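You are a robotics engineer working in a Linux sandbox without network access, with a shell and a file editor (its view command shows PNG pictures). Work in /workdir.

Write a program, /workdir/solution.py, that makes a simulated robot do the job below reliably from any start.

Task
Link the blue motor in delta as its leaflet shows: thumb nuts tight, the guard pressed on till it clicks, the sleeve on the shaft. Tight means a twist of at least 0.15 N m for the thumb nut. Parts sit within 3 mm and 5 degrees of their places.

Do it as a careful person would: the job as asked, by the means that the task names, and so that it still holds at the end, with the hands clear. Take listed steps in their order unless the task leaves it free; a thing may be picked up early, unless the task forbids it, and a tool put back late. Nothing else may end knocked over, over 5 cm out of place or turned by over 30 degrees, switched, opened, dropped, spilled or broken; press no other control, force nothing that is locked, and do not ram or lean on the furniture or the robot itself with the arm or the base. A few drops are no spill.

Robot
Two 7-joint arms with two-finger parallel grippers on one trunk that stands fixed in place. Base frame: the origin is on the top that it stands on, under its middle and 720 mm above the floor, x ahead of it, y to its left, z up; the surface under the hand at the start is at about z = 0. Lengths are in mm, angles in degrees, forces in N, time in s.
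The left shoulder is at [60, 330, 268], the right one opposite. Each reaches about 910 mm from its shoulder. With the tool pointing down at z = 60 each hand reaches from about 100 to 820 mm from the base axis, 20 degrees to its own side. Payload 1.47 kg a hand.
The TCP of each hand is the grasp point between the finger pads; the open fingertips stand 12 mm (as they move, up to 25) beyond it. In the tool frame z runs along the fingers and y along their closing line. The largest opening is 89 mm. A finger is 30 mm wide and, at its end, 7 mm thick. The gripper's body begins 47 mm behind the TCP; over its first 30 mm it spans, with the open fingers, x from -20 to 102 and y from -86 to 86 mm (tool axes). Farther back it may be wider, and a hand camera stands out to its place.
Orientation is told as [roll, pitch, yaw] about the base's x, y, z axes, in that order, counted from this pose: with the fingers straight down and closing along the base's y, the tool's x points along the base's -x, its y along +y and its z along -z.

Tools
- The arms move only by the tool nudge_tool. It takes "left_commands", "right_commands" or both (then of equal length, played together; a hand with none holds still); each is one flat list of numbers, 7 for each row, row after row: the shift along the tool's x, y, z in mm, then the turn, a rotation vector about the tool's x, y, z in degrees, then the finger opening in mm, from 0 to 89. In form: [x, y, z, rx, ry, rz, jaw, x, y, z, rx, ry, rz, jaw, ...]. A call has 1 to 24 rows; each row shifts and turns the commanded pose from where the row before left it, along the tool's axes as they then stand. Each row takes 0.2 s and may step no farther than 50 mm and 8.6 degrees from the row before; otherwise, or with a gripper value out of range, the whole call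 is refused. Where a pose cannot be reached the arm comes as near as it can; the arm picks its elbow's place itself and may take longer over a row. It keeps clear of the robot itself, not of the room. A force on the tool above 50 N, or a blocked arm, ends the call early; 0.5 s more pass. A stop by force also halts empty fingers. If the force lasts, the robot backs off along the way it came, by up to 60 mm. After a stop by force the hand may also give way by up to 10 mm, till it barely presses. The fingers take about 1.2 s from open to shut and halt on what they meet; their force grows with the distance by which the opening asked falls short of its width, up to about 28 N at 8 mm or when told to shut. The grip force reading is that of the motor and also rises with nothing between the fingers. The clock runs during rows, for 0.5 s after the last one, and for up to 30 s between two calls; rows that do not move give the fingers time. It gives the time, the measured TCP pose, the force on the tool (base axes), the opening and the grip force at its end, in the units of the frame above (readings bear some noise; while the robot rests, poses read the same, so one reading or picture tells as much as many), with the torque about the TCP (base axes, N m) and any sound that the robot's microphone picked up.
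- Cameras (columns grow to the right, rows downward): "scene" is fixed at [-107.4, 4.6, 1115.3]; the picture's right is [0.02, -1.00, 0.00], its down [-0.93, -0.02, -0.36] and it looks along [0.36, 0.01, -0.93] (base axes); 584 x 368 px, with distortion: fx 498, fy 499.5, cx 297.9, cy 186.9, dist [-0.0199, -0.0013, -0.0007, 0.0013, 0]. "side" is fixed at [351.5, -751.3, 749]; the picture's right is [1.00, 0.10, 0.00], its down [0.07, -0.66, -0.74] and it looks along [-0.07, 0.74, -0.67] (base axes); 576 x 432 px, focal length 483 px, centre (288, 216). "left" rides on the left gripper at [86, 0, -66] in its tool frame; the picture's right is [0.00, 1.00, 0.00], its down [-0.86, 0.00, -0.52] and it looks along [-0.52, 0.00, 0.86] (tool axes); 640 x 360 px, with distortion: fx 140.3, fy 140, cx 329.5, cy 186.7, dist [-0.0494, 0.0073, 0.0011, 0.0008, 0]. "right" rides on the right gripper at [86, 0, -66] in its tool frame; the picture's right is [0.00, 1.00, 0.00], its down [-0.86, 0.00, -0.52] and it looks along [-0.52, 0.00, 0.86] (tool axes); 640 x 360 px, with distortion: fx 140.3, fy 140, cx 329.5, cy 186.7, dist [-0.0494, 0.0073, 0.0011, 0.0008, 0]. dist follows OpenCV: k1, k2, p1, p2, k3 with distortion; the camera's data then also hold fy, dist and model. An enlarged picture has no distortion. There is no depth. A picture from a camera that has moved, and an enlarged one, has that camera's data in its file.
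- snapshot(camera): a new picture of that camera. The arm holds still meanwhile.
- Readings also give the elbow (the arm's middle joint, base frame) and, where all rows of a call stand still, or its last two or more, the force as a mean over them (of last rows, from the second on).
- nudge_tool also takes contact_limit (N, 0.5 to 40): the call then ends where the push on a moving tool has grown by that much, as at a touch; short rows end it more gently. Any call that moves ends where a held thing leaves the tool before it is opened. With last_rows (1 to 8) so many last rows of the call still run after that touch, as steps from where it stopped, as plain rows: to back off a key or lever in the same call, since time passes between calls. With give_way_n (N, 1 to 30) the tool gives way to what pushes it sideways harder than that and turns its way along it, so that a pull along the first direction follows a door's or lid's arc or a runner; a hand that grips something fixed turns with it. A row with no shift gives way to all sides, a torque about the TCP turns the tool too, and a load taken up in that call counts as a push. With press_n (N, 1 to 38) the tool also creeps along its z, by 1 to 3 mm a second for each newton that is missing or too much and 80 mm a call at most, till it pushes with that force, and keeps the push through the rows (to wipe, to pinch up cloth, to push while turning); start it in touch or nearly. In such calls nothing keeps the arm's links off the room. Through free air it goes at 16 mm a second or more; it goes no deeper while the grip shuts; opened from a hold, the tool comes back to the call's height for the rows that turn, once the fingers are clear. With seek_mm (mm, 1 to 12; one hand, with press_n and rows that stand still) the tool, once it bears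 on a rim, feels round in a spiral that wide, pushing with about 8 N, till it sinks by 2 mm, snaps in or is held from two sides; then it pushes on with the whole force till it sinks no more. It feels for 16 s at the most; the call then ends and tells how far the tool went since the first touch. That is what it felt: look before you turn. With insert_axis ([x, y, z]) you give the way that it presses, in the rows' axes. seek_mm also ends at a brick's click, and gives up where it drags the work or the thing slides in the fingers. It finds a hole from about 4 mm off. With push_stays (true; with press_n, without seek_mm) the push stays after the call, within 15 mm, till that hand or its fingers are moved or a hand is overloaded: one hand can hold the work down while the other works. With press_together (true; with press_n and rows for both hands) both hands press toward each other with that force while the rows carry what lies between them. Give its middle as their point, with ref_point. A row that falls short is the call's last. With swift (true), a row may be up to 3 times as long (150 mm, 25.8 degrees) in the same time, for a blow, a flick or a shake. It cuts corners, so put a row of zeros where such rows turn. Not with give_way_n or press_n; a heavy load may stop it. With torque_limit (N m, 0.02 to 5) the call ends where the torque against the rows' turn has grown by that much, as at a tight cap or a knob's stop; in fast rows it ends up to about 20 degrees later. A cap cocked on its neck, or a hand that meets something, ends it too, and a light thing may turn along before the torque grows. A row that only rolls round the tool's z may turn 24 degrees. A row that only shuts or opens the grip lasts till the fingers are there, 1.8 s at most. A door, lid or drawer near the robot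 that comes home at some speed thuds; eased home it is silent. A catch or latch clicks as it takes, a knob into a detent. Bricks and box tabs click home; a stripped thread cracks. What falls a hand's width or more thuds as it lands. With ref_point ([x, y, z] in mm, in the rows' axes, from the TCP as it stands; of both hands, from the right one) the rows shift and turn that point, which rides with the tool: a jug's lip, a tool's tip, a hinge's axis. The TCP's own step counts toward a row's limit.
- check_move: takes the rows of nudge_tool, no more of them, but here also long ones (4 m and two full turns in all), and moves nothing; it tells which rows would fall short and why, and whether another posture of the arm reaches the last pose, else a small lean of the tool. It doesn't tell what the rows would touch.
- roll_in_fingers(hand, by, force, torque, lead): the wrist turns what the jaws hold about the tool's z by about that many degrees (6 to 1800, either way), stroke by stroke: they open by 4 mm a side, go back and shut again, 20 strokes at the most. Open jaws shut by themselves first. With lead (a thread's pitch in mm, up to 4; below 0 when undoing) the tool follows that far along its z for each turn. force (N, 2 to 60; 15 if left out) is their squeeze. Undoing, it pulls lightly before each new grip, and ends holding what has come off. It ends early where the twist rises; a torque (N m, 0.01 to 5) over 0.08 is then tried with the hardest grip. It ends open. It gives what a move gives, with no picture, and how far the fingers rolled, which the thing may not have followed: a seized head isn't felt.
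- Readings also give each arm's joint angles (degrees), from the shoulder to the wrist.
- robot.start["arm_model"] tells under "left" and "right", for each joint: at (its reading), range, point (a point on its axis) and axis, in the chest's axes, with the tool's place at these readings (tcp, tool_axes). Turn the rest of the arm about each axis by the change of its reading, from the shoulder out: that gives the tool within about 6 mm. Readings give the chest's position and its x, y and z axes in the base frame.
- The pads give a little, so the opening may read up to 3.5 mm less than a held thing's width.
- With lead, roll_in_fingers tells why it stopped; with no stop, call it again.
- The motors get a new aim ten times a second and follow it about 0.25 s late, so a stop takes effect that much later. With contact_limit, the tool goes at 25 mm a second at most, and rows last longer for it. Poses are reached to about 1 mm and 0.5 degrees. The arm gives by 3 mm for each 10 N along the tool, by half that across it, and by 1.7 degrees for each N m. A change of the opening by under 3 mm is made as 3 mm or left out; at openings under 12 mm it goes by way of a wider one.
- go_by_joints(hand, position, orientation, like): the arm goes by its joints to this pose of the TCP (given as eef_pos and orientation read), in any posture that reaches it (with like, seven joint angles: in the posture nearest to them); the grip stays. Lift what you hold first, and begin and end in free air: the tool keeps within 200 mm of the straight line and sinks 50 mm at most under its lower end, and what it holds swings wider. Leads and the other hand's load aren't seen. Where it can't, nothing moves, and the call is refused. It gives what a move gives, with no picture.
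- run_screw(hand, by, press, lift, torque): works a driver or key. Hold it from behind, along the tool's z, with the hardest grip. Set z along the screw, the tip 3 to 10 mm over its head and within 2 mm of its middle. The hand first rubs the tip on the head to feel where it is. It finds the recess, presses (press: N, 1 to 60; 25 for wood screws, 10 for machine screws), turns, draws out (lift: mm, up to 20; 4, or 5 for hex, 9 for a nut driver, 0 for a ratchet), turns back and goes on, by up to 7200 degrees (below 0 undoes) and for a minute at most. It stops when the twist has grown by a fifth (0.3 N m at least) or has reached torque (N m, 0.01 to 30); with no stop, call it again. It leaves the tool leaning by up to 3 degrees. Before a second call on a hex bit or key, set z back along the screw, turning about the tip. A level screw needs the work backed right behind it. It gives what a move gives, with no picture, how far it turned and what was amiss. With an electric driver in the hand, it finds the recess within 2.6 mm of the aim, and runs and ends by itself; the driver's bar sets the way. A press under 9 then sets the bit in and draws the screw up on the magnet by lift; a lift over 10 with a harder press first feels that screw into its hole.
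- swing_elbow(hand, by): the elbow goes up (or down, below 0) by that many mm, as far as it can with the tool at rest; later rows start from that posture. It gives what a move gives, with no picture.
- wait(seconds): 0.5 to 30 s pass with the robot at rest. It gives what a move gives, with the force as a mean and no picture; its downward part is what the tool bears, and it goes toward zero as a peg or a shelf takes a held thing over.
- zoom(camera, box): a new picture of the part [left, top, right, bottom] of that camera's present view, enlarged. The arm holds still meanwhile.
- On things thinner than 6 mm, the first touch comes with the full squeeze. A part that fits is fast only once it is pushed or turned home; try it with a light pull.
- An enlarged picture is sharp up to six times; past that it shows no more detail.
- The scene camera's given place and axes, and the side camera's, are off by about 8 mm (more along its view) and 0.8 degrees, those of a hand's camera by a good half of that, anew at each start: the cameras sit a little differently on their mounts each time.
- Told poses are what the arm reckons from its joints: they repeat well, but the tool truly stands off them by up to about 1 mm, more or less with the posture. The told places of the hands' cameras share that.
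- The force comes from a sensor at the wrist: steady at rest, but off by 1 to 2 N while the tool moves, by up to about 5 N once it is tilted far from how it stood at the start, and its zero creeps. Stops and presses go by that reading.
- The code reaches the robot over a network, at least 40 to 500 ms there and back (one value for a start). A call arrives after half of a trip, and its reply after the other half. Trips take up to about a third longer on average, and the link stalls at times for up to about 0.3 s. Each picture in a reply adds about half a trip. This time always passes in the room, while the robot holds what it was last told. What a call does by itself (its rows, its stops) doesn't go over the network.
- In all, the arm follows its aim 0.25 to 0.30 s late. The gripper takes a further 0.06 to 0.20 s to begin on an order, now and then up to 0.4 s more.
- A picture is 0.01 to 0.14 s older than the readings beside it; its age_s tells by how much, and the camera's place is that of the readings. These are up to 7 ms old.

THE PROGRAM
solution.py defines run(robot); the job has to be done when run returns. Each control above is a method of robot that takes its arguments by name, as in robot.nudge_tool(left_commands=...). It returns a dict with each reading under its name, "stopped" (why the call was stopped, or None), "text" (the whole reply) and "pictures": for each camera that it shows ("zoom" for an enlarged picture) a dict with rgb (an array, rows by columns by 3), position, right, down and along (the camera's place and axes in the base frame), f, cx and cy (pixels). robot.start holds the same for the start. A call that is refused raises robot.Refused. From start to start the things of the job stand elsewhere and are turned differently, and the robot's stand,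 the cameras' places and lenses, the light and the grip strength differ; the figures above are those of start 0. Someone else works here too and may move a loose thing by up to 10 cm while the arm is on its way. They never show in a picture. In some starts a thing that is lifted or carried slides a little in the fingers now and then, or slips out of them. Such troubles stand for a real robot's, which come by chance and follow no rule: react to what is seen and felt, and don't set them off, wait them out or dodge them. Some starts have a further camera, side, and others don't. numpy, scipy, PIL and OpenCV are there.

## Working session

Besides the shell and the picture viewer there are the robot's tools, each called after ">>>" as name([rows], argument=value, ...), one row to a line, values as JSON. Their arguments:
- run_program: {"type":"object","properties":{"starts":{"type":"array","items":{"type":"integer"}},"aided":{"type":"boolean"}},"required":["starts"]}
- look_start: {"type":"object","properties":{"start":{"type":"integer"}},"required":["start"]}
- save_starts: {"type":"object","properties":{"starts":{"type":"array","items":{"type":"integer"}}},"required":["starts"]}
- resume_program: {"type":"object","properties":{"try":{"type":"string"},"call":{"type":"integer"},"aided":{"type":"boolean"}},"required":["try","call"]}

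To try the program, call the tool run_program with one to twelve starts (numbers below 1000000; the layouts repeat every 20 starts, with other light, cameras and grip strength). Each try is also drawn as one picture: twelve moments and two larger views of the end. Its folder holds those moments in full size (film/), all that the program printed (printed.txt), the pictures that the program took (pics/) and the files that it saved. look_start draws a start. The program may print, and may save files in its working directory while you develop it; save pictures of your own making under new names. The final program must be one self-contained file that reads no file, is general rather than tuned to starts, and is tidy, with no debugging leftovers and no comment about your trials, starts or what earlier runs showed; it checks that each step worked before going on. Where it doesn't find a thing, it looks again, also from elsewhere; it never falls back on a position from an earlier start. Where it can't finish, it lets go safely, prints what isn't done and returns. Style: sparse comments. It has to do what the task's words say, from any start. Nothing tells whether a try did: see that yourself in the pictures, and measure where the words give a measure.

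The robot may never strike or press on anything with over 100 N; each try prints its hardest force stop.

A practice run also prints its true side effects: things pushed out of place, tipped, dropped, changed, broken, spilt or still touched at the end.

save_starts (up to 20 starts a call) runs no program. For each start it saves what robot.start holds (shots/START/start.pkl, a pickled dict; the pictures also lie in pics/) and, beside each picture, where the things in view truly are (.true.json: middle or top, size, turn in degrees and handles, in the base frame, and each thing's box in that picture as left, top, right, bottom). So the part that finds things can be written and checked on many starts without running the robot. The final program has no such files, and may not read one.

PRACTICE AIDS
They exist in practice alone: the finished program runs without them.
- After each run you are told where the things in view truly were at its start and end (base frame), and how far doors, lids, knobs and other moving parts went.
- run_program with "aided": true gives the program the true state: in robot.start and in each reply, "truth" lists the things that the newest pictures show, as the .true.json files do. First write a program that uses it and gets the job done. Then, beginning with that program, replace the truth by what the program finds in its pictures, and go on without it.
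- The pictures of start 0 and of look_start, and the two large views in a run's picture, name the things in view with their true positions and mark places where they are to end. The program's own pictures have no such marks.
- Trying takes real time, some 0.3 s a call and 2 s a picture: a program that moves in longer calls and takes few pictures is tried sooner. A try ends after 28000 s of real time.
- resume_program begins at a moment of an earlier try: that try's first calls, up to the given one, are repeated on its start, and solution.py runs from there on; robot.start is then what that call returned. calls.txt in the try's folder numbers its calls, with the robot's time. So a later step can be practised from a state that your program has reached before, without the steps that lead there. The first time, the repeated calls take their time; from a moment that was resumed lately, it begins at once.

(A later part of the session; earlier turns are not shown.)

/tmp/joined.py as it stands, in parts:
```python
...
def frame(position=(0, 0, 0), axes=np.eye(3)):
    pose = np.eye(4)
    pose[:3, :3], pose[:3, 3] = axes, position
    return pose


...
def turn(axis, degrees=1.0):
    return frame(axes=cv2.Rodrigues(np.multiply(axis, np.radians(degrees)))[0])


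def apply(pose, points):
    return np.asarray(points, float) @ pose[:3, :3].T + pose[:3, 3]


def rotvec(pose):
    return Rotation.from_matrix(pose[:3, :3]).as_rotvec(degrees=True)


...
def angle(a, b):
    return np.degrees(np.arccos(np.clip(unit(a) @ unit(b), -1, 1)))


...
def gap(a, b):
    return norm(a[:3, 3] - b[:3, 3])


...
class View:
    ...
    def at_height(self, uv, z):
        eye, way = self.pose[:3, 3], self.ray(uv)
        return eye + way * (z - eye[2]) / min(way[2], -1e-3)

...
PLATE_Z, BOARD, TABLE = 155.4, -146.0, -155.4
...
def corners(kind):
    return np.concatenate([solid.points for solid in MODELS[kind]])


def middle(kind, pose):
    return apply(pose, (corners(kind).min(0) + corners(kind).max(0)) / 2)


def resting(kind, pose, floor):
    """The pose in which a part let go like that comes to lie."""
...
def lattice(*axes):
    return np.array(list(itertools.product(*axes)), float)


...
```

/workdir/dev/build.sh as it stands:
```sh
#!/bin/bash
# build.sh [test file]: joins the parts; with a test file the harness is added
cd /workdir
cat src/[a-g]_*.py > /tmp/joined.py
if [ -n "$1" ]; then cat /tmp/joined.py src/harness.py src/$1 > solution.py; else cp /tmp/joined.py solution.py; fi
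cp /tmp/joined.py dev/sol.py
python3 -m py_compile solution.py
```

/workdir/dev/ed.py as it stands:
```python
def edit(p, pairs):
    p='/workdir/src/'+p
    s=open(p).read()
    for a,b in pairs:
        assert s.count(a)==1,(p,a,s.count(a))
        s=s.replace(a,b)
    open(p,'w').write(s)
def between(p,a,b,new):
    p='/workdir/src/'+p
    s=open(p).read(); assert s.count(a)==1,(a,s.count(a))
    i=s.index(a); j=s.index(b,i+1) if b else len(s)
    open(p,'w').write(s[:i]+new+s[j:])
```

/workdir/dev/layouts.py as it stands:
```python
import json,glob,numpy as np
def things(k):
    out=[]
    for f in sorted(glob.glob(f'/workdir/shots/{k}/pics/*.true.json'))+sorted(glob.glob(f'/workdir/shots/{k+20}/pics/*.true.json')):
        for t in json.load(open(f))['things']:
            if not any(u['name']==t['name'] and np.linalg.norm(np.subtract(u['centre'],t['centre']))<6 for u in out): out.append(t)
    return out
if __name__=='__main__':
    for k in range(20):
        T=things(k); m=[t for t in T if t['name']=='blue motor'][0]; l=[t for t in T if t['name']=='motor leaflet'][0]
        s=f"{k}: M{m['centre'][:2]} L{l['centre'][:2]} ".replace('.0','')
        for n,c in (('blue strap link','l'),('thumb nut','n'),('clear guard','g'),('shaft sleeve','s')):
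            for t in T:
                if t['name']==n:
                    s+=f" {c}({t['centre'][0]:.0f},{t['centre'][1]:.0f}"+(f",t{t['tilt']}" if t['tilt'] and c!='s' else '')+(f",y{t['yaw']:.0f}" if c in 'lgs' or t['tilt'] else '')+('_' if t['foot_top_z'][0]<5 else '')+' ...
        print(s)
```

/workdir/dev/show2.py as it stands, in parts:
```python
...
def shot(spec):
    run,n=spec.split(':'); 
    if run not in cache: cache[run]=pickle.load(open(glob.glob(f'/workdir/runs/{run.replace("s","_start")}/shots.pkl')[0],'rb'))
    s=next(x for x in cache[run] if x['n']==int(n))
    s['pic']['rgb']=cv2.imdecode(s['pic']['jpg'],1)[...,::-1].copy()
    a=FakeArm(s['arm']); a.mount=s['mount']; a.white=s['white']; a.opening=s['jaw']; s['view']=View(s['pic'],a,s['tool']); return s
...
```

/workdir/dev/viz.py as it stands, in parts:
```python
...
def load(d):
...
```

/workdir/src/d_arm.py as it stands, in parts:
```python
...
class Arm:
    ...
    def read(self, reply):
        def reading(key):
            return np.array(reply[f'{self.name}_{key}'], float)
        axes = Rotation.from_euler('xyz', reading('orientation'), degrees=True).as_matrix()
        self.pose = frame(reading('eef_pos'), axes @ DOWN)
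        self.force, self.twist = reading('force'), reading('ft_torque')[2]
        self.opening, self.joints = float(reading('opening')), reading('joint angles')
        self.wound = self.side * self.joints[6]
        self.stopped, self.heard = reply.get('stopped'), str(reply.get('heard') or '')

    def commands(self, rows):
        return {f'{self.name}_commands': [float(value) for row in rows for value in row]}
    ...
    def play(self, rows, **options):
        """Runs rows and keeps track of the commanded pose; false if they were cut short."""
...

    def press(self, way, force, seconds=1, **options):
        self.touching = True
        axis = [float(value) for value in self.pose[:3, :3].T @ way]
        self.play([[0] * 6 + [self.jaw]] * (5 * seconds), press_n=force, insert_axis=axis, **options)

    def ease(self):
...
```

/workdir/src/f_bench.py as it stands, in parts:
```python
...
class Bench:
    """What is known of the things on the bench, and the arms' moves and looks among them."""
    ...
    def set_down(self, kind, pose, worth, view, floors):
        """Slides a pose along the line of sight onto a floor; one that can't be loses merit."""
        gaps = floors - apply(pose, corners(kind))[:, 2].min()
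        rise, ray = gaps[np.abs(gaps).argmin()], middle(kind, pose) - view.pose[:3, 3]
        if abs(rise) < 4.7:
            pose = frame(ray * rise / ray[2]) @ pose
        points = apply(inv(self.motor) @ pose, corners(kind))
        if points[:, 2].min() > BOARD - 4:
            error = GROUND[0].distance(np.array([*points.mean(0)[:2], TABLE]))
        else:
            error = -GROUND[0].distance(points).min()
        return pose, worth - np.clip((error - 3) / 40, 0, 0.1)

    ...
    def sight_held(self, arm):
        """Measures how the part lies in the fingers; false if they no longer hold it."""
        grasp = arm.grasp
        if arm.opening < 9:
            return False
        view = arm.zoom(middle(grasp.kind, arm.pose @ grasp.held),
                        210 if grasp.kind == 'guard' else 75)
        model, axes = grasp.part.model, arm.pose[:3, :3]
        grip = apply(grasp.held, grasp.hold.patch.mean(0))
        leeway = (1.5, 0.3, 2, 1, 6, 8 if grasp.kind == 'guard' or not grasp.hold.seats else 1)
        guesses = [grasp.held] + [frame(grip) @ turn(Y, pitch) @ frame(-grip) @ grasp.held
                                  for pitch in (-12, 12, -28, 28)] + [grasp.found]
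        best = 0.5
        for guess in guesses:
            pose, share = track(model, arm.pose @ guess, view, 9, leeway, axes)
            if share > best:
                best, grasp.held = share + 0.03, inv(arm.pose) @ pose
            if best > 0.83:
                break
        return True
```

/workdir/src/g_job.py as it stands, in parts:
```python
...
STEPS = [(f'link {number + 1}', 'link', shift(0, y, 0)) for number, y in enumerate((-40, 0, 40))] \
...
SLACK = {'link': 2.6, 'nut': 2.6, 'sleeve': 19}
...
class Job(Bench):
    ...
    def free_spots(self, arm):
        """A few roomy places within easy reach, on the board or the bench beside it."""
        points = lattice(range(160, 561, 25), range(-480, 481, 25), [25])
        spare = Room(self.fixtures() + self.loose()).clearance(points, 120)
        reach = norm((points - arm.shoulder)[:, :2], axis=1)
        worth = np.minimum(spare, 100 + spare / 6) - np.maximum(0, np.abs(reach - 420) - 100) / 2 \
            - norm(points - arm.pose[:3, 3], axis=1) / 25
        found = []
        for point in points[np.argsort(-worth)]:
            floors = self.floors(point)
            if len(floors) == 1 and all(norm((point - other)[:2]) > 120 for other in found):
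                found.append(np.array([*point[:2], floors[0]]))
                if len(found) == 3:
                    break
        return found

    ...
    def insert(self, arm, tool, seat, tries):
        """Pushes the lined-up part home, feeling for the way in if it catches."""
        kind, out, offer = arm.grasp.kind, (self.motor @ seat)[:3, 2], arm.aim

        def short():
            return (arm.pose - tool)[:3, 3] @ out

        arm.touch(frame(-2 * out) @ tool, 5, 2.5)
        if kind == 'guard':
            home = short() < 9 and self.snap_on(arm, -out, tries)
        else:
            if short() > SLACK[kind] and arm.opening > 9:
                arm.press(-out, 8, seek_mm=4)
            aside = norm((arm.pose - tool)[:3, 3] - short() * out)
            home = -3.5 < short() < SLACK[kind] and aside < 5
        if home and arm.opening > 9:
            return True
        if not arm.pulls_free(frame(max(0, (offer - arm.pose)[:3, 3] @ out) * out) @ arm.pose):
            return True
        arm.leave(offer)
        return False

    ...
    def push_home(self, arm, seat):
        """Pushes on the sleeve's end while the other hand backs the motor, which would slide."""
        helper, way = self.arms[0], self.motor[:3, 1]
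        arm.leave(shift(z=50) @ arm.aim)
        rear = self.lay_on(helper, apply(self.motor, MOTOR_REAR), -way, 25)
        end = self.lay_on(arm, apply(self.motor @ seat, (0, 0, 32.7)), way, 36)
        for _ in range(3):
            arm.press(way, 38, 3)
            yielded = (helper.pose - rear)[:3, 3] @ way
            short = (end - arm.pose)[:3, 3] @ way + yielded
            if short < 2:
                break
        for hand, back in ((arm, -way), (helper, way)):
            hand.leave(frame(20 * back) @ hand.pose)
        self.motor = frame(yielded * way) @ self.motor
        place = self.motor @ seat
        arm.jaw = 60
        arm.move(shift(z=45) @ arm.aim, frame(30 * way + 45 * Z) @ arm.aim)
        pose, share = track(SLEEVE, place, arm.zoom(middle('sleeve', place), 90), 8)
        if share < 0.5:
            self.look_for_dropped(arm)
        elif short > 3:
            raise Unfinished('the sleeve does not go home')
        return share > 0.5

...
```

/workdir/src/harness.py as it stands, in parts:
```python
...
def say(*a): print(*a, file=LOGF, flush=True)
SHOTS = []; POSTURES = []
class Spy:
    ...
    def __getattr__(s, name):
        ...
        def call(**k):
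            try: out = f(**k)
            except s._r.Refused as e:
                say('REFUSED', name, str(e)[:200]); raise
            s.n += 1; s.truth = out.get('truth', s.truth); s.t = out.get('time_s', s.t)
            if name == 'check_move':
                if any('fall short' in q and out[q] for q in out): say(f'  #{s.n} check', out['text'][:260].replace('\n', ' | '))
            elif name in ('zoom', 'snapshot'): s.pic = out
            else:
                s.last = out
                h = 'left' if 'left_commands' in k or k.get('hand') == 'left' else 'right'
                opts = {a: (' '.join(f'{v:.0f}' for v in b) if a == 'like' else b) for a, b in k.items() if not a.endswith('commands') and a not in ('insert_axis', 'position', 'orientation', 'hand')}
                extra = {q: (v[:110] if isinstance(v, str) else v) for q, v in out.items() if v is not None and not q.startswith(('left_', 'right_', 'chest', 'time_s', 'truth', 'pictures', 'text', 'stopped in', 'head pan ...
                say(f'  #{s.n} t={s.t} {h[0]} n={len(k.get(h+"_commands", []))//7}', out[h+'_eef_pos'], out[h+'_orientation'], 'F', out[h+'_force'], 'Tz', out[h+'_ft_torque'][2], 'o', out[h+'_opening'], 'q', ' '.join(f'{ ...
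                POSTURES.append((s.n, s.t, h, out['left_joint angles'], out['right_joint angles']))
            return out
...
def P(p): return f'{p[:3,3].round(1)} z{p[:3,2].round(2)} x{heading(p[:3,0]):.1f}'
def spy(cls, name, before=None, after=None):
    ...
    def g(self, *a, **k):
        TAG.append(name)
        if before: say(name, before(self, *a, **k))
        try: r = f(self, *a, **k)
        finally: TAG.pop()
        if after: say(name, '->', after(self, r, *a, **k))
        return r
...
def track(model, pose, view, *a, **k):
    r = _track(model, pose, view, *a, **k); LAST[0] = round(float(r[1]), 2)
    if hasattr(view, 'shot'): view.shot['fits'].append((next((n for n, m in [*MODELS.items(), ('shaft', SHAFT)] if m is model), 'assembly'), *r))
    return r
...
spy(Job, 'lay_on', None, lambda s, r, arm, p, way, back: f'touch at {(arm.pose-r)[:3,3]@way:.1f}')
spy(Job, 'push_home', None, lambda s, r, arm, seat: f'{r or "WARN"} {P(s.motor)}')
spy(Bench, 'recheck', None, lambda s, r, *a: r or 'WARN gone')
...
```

```bash
cd /workdir/dev; python3 - <<'E'
from show2 import *
s=shot('021s13:675'); v=s['view']
print(s['motor'][:3,3],[v.at_height(uv,0).round() for uv in ((90,138),(300,139),(630,141),(170,350))])
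S=pickle.load(open('/workdir/runs/021_start13/shots.pkl','rb'))
print([(s['n'],s['point'].round().tolist()) for s in S if s['tag']=='look_from'][:30])
E
python3 show2.py 021s7:506 021s7:507 021s7:535 021s7:498; python3 layouts.py | head -24 | cut -c1-150
```

```text
[252.67 109.83 154.62] [array([ 639., -450.,    0.]), array([ 385., -449.,    0.]), array([ -12., -447.,    0.]), array([651., -97.,   0.])]
[(52, [254.0, 370.0, 19.0]), (108, [251.0, -150.0, 20.0]), (135, [118.0, 141.0, 20.0]), (145, [388.0, 140.0, 20.0]), (157, [117.0, -79.0, 20.0]), (175, [387.0, 40.0, 20.0]), (253, [256.0, 370.0, 20.0]), (274, [250.0, -150.0, 20.0]), (293, [119.0, 141.0, 20.0]), (305, [389.0, 139.0, 20.0]), (317, [117.0, -79.0, 20.0]), (336, [387.0, 39.0, 20.0]), (343, [49.0, -368.0, 20.0]), (362, [50.0, -158.0, 20.0]), (384, [56.0, 382.0, 20.0]), (675, [360.0, -395.0, 19.0]), (693, [254.0, 370.0, 19.0]), (714, [251.0, -150.0, 19.0]), (735, [118.0, 140.0, 19.0]), (744, [388.0, 139.0, 19.0]), (755, [117.0, -80.0, 19.0]), (773, [387.0, 39.0, 19.0]), (782, [50.0, -369.0, 19.0]), (803, [51.0, -159.0, 19.0]), (826, [54.0, 381.0, 19.0]), (838, [55.0, 591.0, 19.0]), (862, [290.0, -370.0, 19.0]), (879, [291.0, -160.0, 19.0]), (894, [294.0, 380.0, 19.0]), (908, [295.0, 590.0, 19.0])]
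0: M[353, 52] L[616, 54]  l(236,-18,y-163) l(370,404,y176) l(296,335,y-90) n(232,81) n(401,-308) n(503,-328_) n(483,-156) n(360,-128) n(333,-317) g(41
1: M[353, 2] L[620, -61]  l(242,0,y-124) l(379,351,y82) l(296,285,y-90) n(457,-295) n(371,-369) n(326,-157) n(476,15) n(346,-271) n(428,-369) g(452,24
2: M[353, -48] L[621, -7]  l(235,-44,y118) l(373,278,y-96) l(296,235,y-90) n(250,-113) n(581,-289,t90,y53_) n(419,-318) n(465,-65) n(374,-288) n(480,-
3: M[353, 2] L[626, -82]  l(237,131,y-6) l(246,40,y17) l(296,285,y-90) n(249,-103) n(379,-212) n(445,-282) n(453,113) n(324,-337) n(354,-427,t90,y68_)
4: M[253, 2] L[528, 0]  l(144,-39,y124) l(123,89,t28,y-22_) l(196,285,y-90) n(277,-181) n(149,28) n(199,-160) n(404,-182_) n(372,-369) n(117,-156_) g(
5: M[253, -48] L[517, -120]  l(288,132,y-21) l(219,282,y36) l(196,235,y-90) n(379,-412) n(237,-270) n(138,-155) n(368,-126) n(306,-328) n(251,-433_) g
6: M[253, -48] L[529, -9]  l(133,69,y160) l(203,326,t16,y-155_) l(196,235,y-90) n(132,-219) n(131,-184) n(246,-276) n(403,-178_) n(259,-373) n(208,-20
7: M[303, 102] L[567, 115]  l(172,142,t16,y60_) l(170,223,t90,y180_) l(203,467,y119) n(429,-159) n(297,-88) n(297,-45) n(396,-90) n(338,-94) n(330,-22
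8: M[253, 2] L[516, 22]  l(254,360,y-169) l(217,229,y7) l(196,285,y-90) n(371,-353) n(288,-399,t90,y-9_) n(241,-395,t90,y-2_) n(293,-165) n(325,-331) 
9: M[253, -48] L[528, -50]  l(218,287,y-1) l(129,23,y-13) l(196,235,y-90) n(144,-146) n(237,-400) n(147,-201) n(419,54,t90,y-95_) n(218,-200) n(270,-2
10: M[253, 2] L[527, -26]  l(217,231,y-73) l(142,111,y166) l(196,285,y-90) n(227,-158) n(226,-381_) n(180,-149) n(350,43) n(302,-314) n(408,-390,t90,y
11: M[303, -48] L[579, -59]  l(169,73,t20,y27_) l(256,120,y26) l(246,235,y-90) n(207,-77) n(275,-358) n(435,-313) n(383,-234) n(240,-220) n(181,-184) 
12: M[353, 2] L[628, 0]  l(236,-26,y14) l(256,164,y-83) l(295,354,y-138) n(351,-188) n(451,-361) n(499,-288_) n(465,-89) n(230,-122) n(411,-329) g(476
13: M[253, 102] L[513, 138]  l(140,215,y4) l(196,335,y-90) l(184,407,y-166) n(138,52) n(226,-93) n(342,-254) n(360,36) n(100,-69,t90,y96_) n(386,-231)
14: M[353, -198] L[624, -225]  l(361,-43,y112) l(316,173,t18,y1_) l(303,109,y-112) n(333,-424) n(458,-490) n(255,-273) n(511,-152,t90,y-73_) n(256,-35
15: M[353, 2] L[628, -37]  l(233,18,y100) l(206,128,t90,y17_) l(261,369,y-75) n(518,-206,t90,y79_) n(361,-223) n(435,-381_) n(496,61_) n(182,-56,t180,
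16: M[253, 2] L[516, -1]  l(144,81,y17) l(200,193,y-149) l(199,272,y101) n(115,-89_) n(306,-271) n(419,-358,t90,y81_) n(356,65) n(354,-233) n(182,-169
17: M[253, -98] L[519, -192]  l(113,-12,t16,y27_) l(252,261,y39) l(196,185,y-90) n(129,-235) n(297,-373) n(246,-319) n(340,-286) n(132,-165) n(178,-26
18: M[353, 2] L[617, 3]  l(220,76,t15,y-68_) l(296,235,y-90) l(296,285,y-90) n(237,-115) n(474,-261) n(322,-195) n(461,-71) n(416,-418,t180,y-35_) n(3
19: M[303, -48] L[572, -166]  l(183,-176,y-45) l(246,185,y-90) l(246,235,y-90) n(355,-281) n(444,-431_) n(206,-83) n(436,-66) n(291,-220) n(420,-364) 
```

View /workdir/pics/show.png

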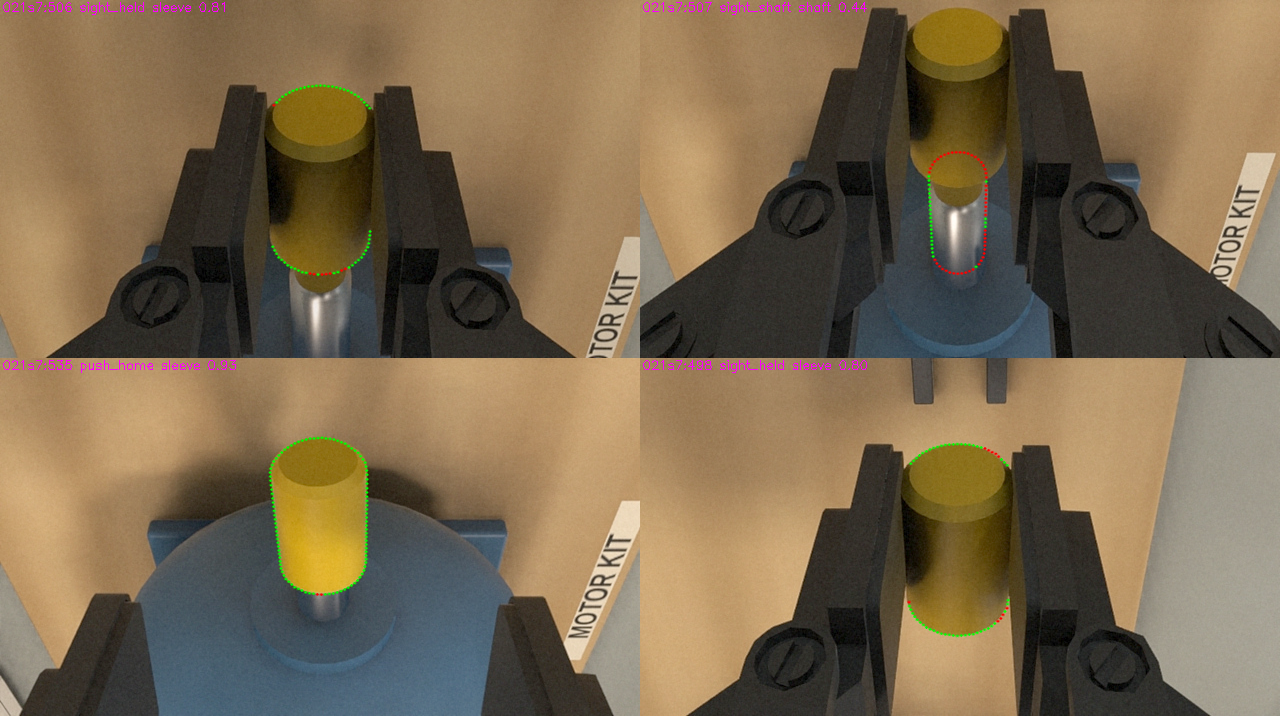

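```bash
cd /workdir; for f in runs/020*/log.txt runs/019*/log.txt runs/021_start7/log.txt; do n=$(grep -n "===== shaft" $f | tail -1 | cut -d: -f1); [ -z "$n" ] && continue; echo "== $f"; tail -n +$n $f | grep "^examine\|^pick r\|^pick l\|^sight_held\|^insert\|^sight_shaft" | sed -n 1,9p | cut -c1-110; done
```

```text
== runs/020_start12/log.txt
examine -> #658 sleeve [ 296.  -260.7   20.2] tilt 90 x-88 merit 0.88
pick right sleeve hold 0 [ 296.  -265.6   42. ] z[ 0.    0.1  -0.99] x-91.0
sight_held [-19.3  -0.   23.6] z[ 0.99  0.   -0.11] x180.0
sight_held -> #665 True [-19.4  -0.1  22.4] z[ 1.    0.   -0.07] x-179.9 0.89
sight_held [-19.4  -0.1  22.4] z[ 1.    0.   -0.07] x-179.9
sight_held -> #670 True [-19.3  -0.2  21.9] z[ 1.    0.   -0.05] x-179.8 0.79
sight_shaft -> #671 [352.8  10.  155.3] z[-0. -0.  1.] x-0.0 0.55
insert -> True off [ -0.08 -10.87   0.92] load [ 0.6 -0.7  0.1]
== runs/020_start13/log.txt
examine -> #1550 sleeve [ 359.6 -206.4   19.5] tilt 90 x-178 merit 0.89
pick right sleeve hold 0 [ 364.5 -206.4   41.3] z[-0.1   0.   -0.99] x-0.0
sight_held [-18.7  -0.   23.5] z[ 0.99  0.   -0.1 ] x180.0
sight_held -> #1557 True [-18.8  -0.3  22. ] z[ 1.    0.01 -0.06] x-179.7 0.85
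sight_held [-18.8  -0.3  22. ] z[ 1.    0.01 -0.06] x-179.7
sight_held -> #1561 True [-18.8  -0.4  21.7] z[ 1.    0.01 -0.05] x-179.5 0.83
sight_shaft -> #1562 [280.  123.8 154.6] z[-0.  0.  1.] x9.1 0.44
insert -> True off [  3.87 -13.5    2.53] load [-0.1 -2.  -0.5]
== runs/020_start14/log.txt
examine -> #698 sleeve [ 296.4 -463.1   20.2] tilt 90 x-108 merit 0.89
pick right sleeve hold 0 [ 296.4 -468.1   42. ] z[ 0.    0.1  -0.99] x-91.1
sight_held [-19.4   0.   23.5] z[ 0.99 -0.   -0.11] x-180.0
sight_held -> #705 True [-19.    0.   23.6] z[ 1.   -0.   -0.09] x179.9 0.89
sight_held [-19.    0.   23.6] z[ 1.   -0.   -0.09] x179.9
sight_held -> #710 True [-19.   -0.   23.4] z[ 1.   -0.   -0.08] x180.0 0.85
sight_shaft -> #711 [ 354.2 -191.3  155.3] z[-0. -0.  1.] x-0.2 0.61
insert -> True off [ 0.28 -2.02 -0.38] load [0.3 0.1 0.3]
== runs/020_start17/log.txt
examine -> #817 sleeve [ 284.  -431.9   18.8] tilt 90 x170 merit 0.91
pick right sleeve hold 0 [ 288.9 -431.8   40.6] z[-0.1  -0.   -0.99] x0.3
sight_held [-18.5   0.   23.7] z[ 0.99 -0.   -0.1 ] x-180.0
sight_held -> #824 True [-18.8  -0.1  23.2] z[ 0.99  0.   -0.1 ] x179.9 0.87
sight_held [-18.8  -0.1  23.2] z[ 0.99  0.   -0.1 ] x179.9
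sight_held -> #828 True [-18.9  -0.1  22.9] z[ 1.   -0.   -0.09] x180.0 0.86
sight_shaft -> #829 [252.7 -90.  153.9] z[0. 0. 1.] x-0.4 0.46
insert -> True off [ 0.51 -8.67  2.13] load [ 0.5  0.7 -1.7]
== runs/020_start19/log.txt
examine -> #612 sleeve [ 245.5 -311.9   19.8] tilt 90 x-55 merit 0.82
pick right sleeve hold 0 [ 245.3 -320.    42.7] z[ 0.01  0.41 -0.91] x88.8
sight_held [12.5  0.  31.1] z[-0.91 -0.   -0.41] x-0.0
sight_held -> #623 True [11.5 -0.  30.3] z[-0.92  0.   -0.4 ] x-0.0 0.83
sight_held [11.5 -0.  30.3] z[-0.92  0.   -0.4 ] x-0.0
sight_held -> #628 True [11.2 -0.1 30.7] z[-0.91  0.   -0.4 ] x-0.0 0.74
sight_shaft -> #629 [303.1 -40.2 154.9] z[-0. -0.  1.] x-0.2 0.57
insert -> True off [-0.08 -1.87 -0.67] load [ 0.2 -1.7 -0.4]
== runs/020_start4/log.txt
examine -> #1265 sleeve [ 382.3 -403.6    9.6] tilt 90 x120 merit 0.93
pick right sleeve hold 0 [ 385.8 -407.1   31.4] z[-0.07  0.07 -0.99] x-45.2
sight_held [-19.6   0.   24.1] z[ 0.99 -0.   -0.1 ] x180.0
sight_held -> #1272 True [-19.7  -0.2  23. ] z[ 1.    0.   -0.07] x-179.9 0.85
sight_held [-19.7  -0.2  23. ] z[ 1.    0.   -0.07] x-179.9
sight_held -> #1276 True [-19.7  -0.3  22.6] z[ 1.    0.   -0.05] x-179.8 0.85
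sight_shaft -> #1277 [252.2   9.9 154.1] z[-0. -0.  1.] x-0.5 0.37
insert -> True off [  1.91 -16.55   2.04] load [-0.2 -1.5 -0.4]
== runs/020_start6/log.txt
examine -> #704 sleeve [367.7  27.4  19.6] tilt 90 x86 merit 0.21
examine -> #724 sleeve [368.8 -88.8  19.6] tilt 90 x90 merit 0.15
examine -> #768 sleeve [ 477.  -572.1   10.2] tilt 90 x179 merit 0.88
examine -> #772 sleeve [ 478.5 -571.8   10.2] tilt 90 x-149 merit 0.92
pick right sleeve hold 0 [ 474.5 -574.7   32. ] z[ 0.08  0.06 -0.99] x-144.0
sight_held [-19.1  -0.   24.4] z[ 0.99  0.   -0.11] x180.0
sight_held -> #779 True [-19.3  -0.1  23.4] z[ 1.    0.   -0.08] x-180.0 0.91
sight_held [-19.3  -0.1  23.4] z[ 1.    0.   -0.08] x-180.0
sight_held -> #783 True [-19.3  -0.1  22.9] z[ 1.   -0.   -0.06] x-179.9 0.87
== runs/020_start7/log.txt
examine -> #741 sleeve [ 246.1 -161.4   20.6] tilt 89 x152 merit 0.82
pick right sleeve hold 0 [ 246.  -170.3   42.1] z[ 0.    0.1  -0.99] x-90.9
sight_held [-23.1   0.   24.6] z[ 0.99 -0.   -0.12] x-180.0
sight_held -> #748 True [-23.4  -0.3  22.4] z[ 1.    0.01 -0.06] x-179.8 0.77
sight_held [-23.4  -0.3  22.4] z[ 1.    0.01 -0.06] x-179.8
sight_held -> #753 True [-23.4  -0.4  21.9] z[ 1.    0.01 -0.04] x-179.6 0.8
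sight_shaft -> #754 [302.3 109.2 155.4] z[0. 0. 1.] x-0.8 0.49
insert -> True off [  1.2  -12.61   2.32] load [-0.8 -1.3 -0.4]
== runs/021_start7/log.txt
examine -> #491 sleeve [ 245.6 -161.4   20. ] tilt 87 x43 merit 0.85
pick right sleeve hold 0 [ 245.6 -168.1   40.3] z[-0.  0. -1.] x-90.8
sight_held [-23.1  -0.   21.2] z[ 1.    0.   -0.05] x-180.0
sight_held -> #498 True [-22.8  -0.2  18.7] z[1.   0.   0.04] x-0.3 0.72
sight_held [-22.8  -0.2  18.7] z[1.   0.   0.04] x-0.3
sight_held -> #506 True [-22.6  -0.4  18.1] z[1.   0.01 0.06] x-0.1 0.81
sight_shaft -> #507 [302.8 109.8 154.4] z[ 0. -0.  1.] x-0.2 0.44
insert -> True off [  0.11 -13.99   2.63] load [-0.3 -0.4 -1.1]
```

```bash
cd /workdir; sed -n '526,531p' runs/021_start7/calls.txt | cut -c1-160; cat > dev/exp_push.py <<'E'
import numpy as np
from scipy.spatial.transform import Rotation
VARIANT = 'give'
def show(tag, r): print(tag, r['time_s'], r['right_eef_pos'], r['right_orientation'], 'F', r['right_force'], 'L', r['left_eef_pos'], r['left_force'], r.get('stopped'), r.get('heard'))
def run(robot):
    r = robot.start; show('start', r)
    def axes(r): return Rotation.from_euler('xyz', r['right_orientation'], degrees=True).as_matrix() @ np.diag([-1, 1, -1])
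    way = np.array([0, 1.0, 0])
    A = axes(r); ax = (A.T @ way).tolist()
    for k in range(3):
        if VARIANT == 'give':
            r = robot.nudge_tool(right_commands=[0, 0, 0, 0, 0, 0, 0] * 15, press_n=38, insert_axis=ax, give_way_n=2)
        elif VARIANT == 'rows':
            r = robot.nudge_tool(right_commands=[*(1.5 * np.array(ax)), 0, 0, 0, 0] * 20, contact_limit=38, give_way_n=2)
        elif VARIANT == 'seek':
            r = robot.nudge_tool(right_commands=[0, 0, 0, 0, 0, 0, 0] * 5, press_n=38, insert_axis=ax, seek_mm=2)
        show(VARIANT, r)
        r = robot.wait(seconds=0.5); show(' wait', r)
    r = robot.nudge_tool(right_commands=[*(-20 * np.array(ax)), 0, 0, 0, 0]); show('back', r)
E
cp dev/exp_push.py solution.py
```

```text
526 644.0 s check_move
527 645.0 s nudge_tool
528 647.0 s nudge_tool
529 650.8 s nudge_tool
530 654.5 s nudge_tool
531 658.3 s nudge_tool
```

>>> resume_program(try="021_start7", call=528, aided=true)

```text
start 7: the program ran to its end; ended at 657 s after 7 calls; force stops 0; side effects: mt motor is still touched; picture: runs/022_start7/film.png
truly, at the start (base frame, mm): blue strap link middle [172.0, 142.0, 13.0], turned 60.0 degrees; blue strap link middle [170.0, 223.0, 8.0], turned 180.0 degrees; blue strap link middle [203.0, 467.0, 15.0], turned 119.0 degrees; shaft sleeve middle [246.0, -163.0, 21.0], turned 86.0 degrees; thumb nut middle [429.0, -159.0, 21.0], turned -32.0 degrees; thumb nut middle [297.0, -88.0, 21.0], turned -122.0 degrees; thumb nut middle [297.0, -45.0, 21.0], turned 171.0 degrees; thumb nut middle [396.0, -90.0, 21.0], turned 74.0 degrees; thumb nut middle [338.0, -94.0, 21.0], turned 117.0 degrees; thumb nut middle [330.0, -227.0, 21.0], turned 28.0 degrees;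 clear guard middle [376.0, 351.0, 39.0], turned 35.0 degrees; blue motor middle [303.0, 102.0, 89.0], turned -90.0 degrees; motor kit board middle [308.0, 100.0, 7.0], turned -90.0 degrees; motor leaflet middle [567.0, 115.0, 133.0], turned -90.0 degrees
truly, at the end (base frame, mm): blue strap link middle [303.0, 114.0, 161.0], turned -90.0 degrees; blue strap link middle [303.0, 154.0, 161.0], turned -90.0 degrees; blue strap link middle [303.0, 74.0, 161.0], turned 90.0 degrees; shaft sleeve middle [331.0, -66.0, 20.0], turned 33.0 degrees; thumb nut middle [283.0, 75.0, 174.0], turned 0.0 degrees; thumb nut middle [323.0, 154.0, 174.0], turned -121.0 degrees; thumb nut middle [283.0, 115.0, 174.0], turned 178.0 degrees; thumb nut middle [323.0, 114.0, 174.0], turned 73.0 degrees; thumb nut middle [283.0, 155.0, 174.0], turned 107.0 degrees; thumb nut middle [323.0, 74.0, 174.0], turned 37.0 degrees; clear guard middle [376.0, 352.0, 39.0], turned 35.0 degrees; blue motor middle [303.0, 107.0, 89.0], turned -90.0 degrees; motor kit board middle [308.0, 101.0, 7.0], turned -90.0 degrees; motor leaflet middle [567.0, 115.0, 133.0], turned -90.0 degrees
start 640.7 [302.8, -40.6, 95.3] [0.0, -15.1, 89.7] F [1.0, -0.8, 0.5] L [302.9, 244.7, 94.7] [0.3, 0.1, -0.5] stopped in row 16 (right hand): the force on the tool changed by as much as was asked; the commanded pose now lies on the row's line, as far along as the tool got None
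give 644.5 [301.7, -33.7, 98.4] [0.5, -5.9, 90.1] F [-0.1, -34.6, 7.5] L [303.0, 248.5, 95.0] [0.3, 13.9, -0.1] None None
 wait 645.7 [301.7, -33.6, 98.3] [0.5, -6.0, 90.0] F [-0.1, -34.4, 7.4] L [302.9, 248.6, 95.0] [0.5, 14.1, -0.2] None None
give 649.5 [301.7, -29.7, 100.6] [0.5, 2.9, 90.0] F [-0.1, -35.7, 11.5] L [302.9, 248.8, 95.0] [0.3, 15.0, -0.3] None None
 wait 650.6 [301.7, -29.7, 100.6] [0.5, 2.9, 90.0] F [0.1, -35.3, 11.5] L [302.9, 248.9, 95.0] [0.5, 15.3, 0.2] None None
give 654.4 [302.0, -27.2, 102.1] [1.2, 9.8, 90.7] F [0.3, -34.1, 15.2] L [302.9, 249.0, 95.0] [0.8, 16.3, -0.3] None None
 wait 655.6 [302.0, -27.1, 102.1] [1.2, 9.8, 90.7] F [0.3, -34.0, 15.0] L [302.9, 249.0, 95.1] [0.4, 16.7, -0.1] None None
back 656.6 [300.8, -29.7, 109.7] [0.5, 7.9, 91.4] F [0.6, 0.0, -0.1] L [302.9, 249.0, 95.0] [0.5, 16.5, 0.2] None None
```

```bash
cd /workdir/dev; python3 - <<'E'
from ed import *
edit('d_arm.py', [
('''    def press(self, way, force, seconds=1, **options):
        self.touching = True
        axis = [float(value) for value in self.pose[:3, :3].T @ way]
        self.play([[0] * 6 + [self.jaw]] * (5 * seconds), press_n=force, insert_axis=axis, **options)
''','''    def press(self, way, force, seconds=1, sway=0.0, **options):
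        """Pushes that way; swaying up and down by so many mm frees what would wedge."""
        self.touching = True
        axis = [float(value) for value in self.pose[:3, :3].T @ way]
        rises = np.diff(sway * np.sin(np.arange(5 * seconds + 1) * np.pi / 5))
        self.play([[*(rise * self.pose[2, :3]), 0, 0, 0, self.jaw] for rise in rises],
                  press_n=force, insert_axis=axis, **options)
'''),
('''        self.stopped, self.heard = reply.get('stopped'), str(reply.get('heard') or '')
''','''        self.stopped, self.heard = reply.get('stopped'), str(reply.get('heard') or '')
        self.reply = reply
''')])
edit('g_job.py', [
('''        points = lattice(range(160, 561, 25), range(-480, 481, 25), [25])
''','''        points = apply(self.motor, lattice(range(-90, 261, 25), range(-345, 331, 25), [BOARD + 15]))
'''),
('''            aside = norm((arm.pose - tool)[:3, 3] - short() * out)
''','''            if kind == 'sleeve' and 4 < short() < 26 and arm.opening > 9:
                arm.press(-out, 8, 4, 1.5)
            aside = norm((arm.pose - tool)[:3, 3] - short() * out)
'''),
('''            if short() > SLACK[kind] and arm.opening > 9:
''','''            if short() > SLACK[kind] and arm.opening > 9:
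'''),
('''            arm.press(way, 38, 3)
            yielded =''','''            arm.press(way, 38, 4, 2)
            helper.read(arm.reply)
            yielded ='''),
])
edit('f_bench.py', [
('''        gaps = floors - apply(pose, corners(kind))[:, 2].min()
''','''        level = resting(kind, pose, 0)
        if norm(rotvec(inv(level) @ pose)) < 5:
            pose = frame(middle(kind, pose) - middle(kind, level)) @ level
        gaps = floors - apply(pose, corners(kind))[:, 2].min()
'''),
('''        best = 0.5
        for guess in guesses:
            pose, share = track(model, arm.pose @ guess, view, 9, leeway, axes)
            if share > best:
                best, grasp.held = share + 0.03, inv(arm.pose) @ pose
            if best > 0.83:
                break
        return True
''','''        best, held = 0.5, grasp.held
        for guess in guesses:
            pose, share = track(model, arm.pose @ guess, view, 9, leeway, axes)
            if share > best:
                best, held = share + 0.03, inv(arm.pose) @ pose
            if best > 0.83:
                break
        # The fingers hide a sleeve's sides, so only a clear slip counts.
        if grasp.kind != 'sleeve' or gap(held, grasp.held) > 3.2 \\
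                or angle(held[:3, 2], grasp.held[:3, 2]) > 7:
            grasp.held = held
        return True
''')])
open('/workdir/src/t_sleeve.py','w').write('''
del STEPS[:10]
_sh = Bench.sight_held
def _biased(self, arm):
    r = _sh(self, arm); g = arm.grasp
    if not hasattr(g, 'biased'):
        g.biased = True; k = int(zlib.crc32(str(self.robot.start['left_eef_pos']).encode())) % 4
        dz, pitch = [(0, 0), (-2.6, -4.5), (2.6, 4.5), (-2.6, 4.5)][k]
        c = apply(g.held, (0, 0, 0)); g.held = frame(c + (0, 0, dz)) @ turn(Y, pitch) @ frame(-c) @ g.held
        say('BIAS', dz, pitch); Bench.sight_held = lambda s, a: a.opening > 9
    return r
Bench.sight_held = _biased
''')
edit('harness.py', [("spy(Job, 'push_home', None, lambda s, r, arm, seat: f'{r or \"WARN\"} {P(s.motor)}')", "spy(Job, 'push_home', None, lambda s, r, arm, seat: f'{r or \"WARN\"} {P(s.motor)} sleeve {P(inv(s.motor @ seat) @ SHOTS[-1][\"fits\"][-1][1]) if SHOTS[-1][\"fits\"] else 0}')"),
("'ez', round(out[h+'_elbow'][2]), opts or '', extra or '')", "'ez', round(out[h+'_elbow'][2]), opts or '', extra or '', ('L', out['left_eef_pos'], out['left_force']) if h == 'right' and k.get('press_n') == 38 else '')")])
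E
./build.sh t_sleeve.py; grep -n "def free_spots" -A16 ../src/g_job.py
```

```text
155:    def free_spots(self, arm):
156-        """A few roomy places within easy reach, on the board or the bench beside it."""
157-        points = apply(self.motor, lattice(range(-90, 261, 25), range(-345, 331, 25), [BOARD + 15]))
158-        spare = Room(self.fixtures() + self.loose()).clearance(points, 120)
159-        reach = norm((points - arm.shoulder)[:, :2], axis=1)
160-        worth = np.minimum(spare, 100 + spare / 6) - np.maximum(0, np.abs(reach - 420) - 100) / 2 \
161-            - norm(points - arm.pose[:3, 3], axis=1) / 25
162-        found = []
163-        for point in points[np.argsort(-worth)]:
164-            floors = self.floors(point)
165-            if len(floors) == 1 and all(norm((point - other)[:2]) > 120 for other in found):
166-                found.append(np.array([*point[:2], floors[0]]))
167-                if len(found) == 3:
168-                    break
169-        return found
170-
171-    def line_up(self, arm, seat):
```

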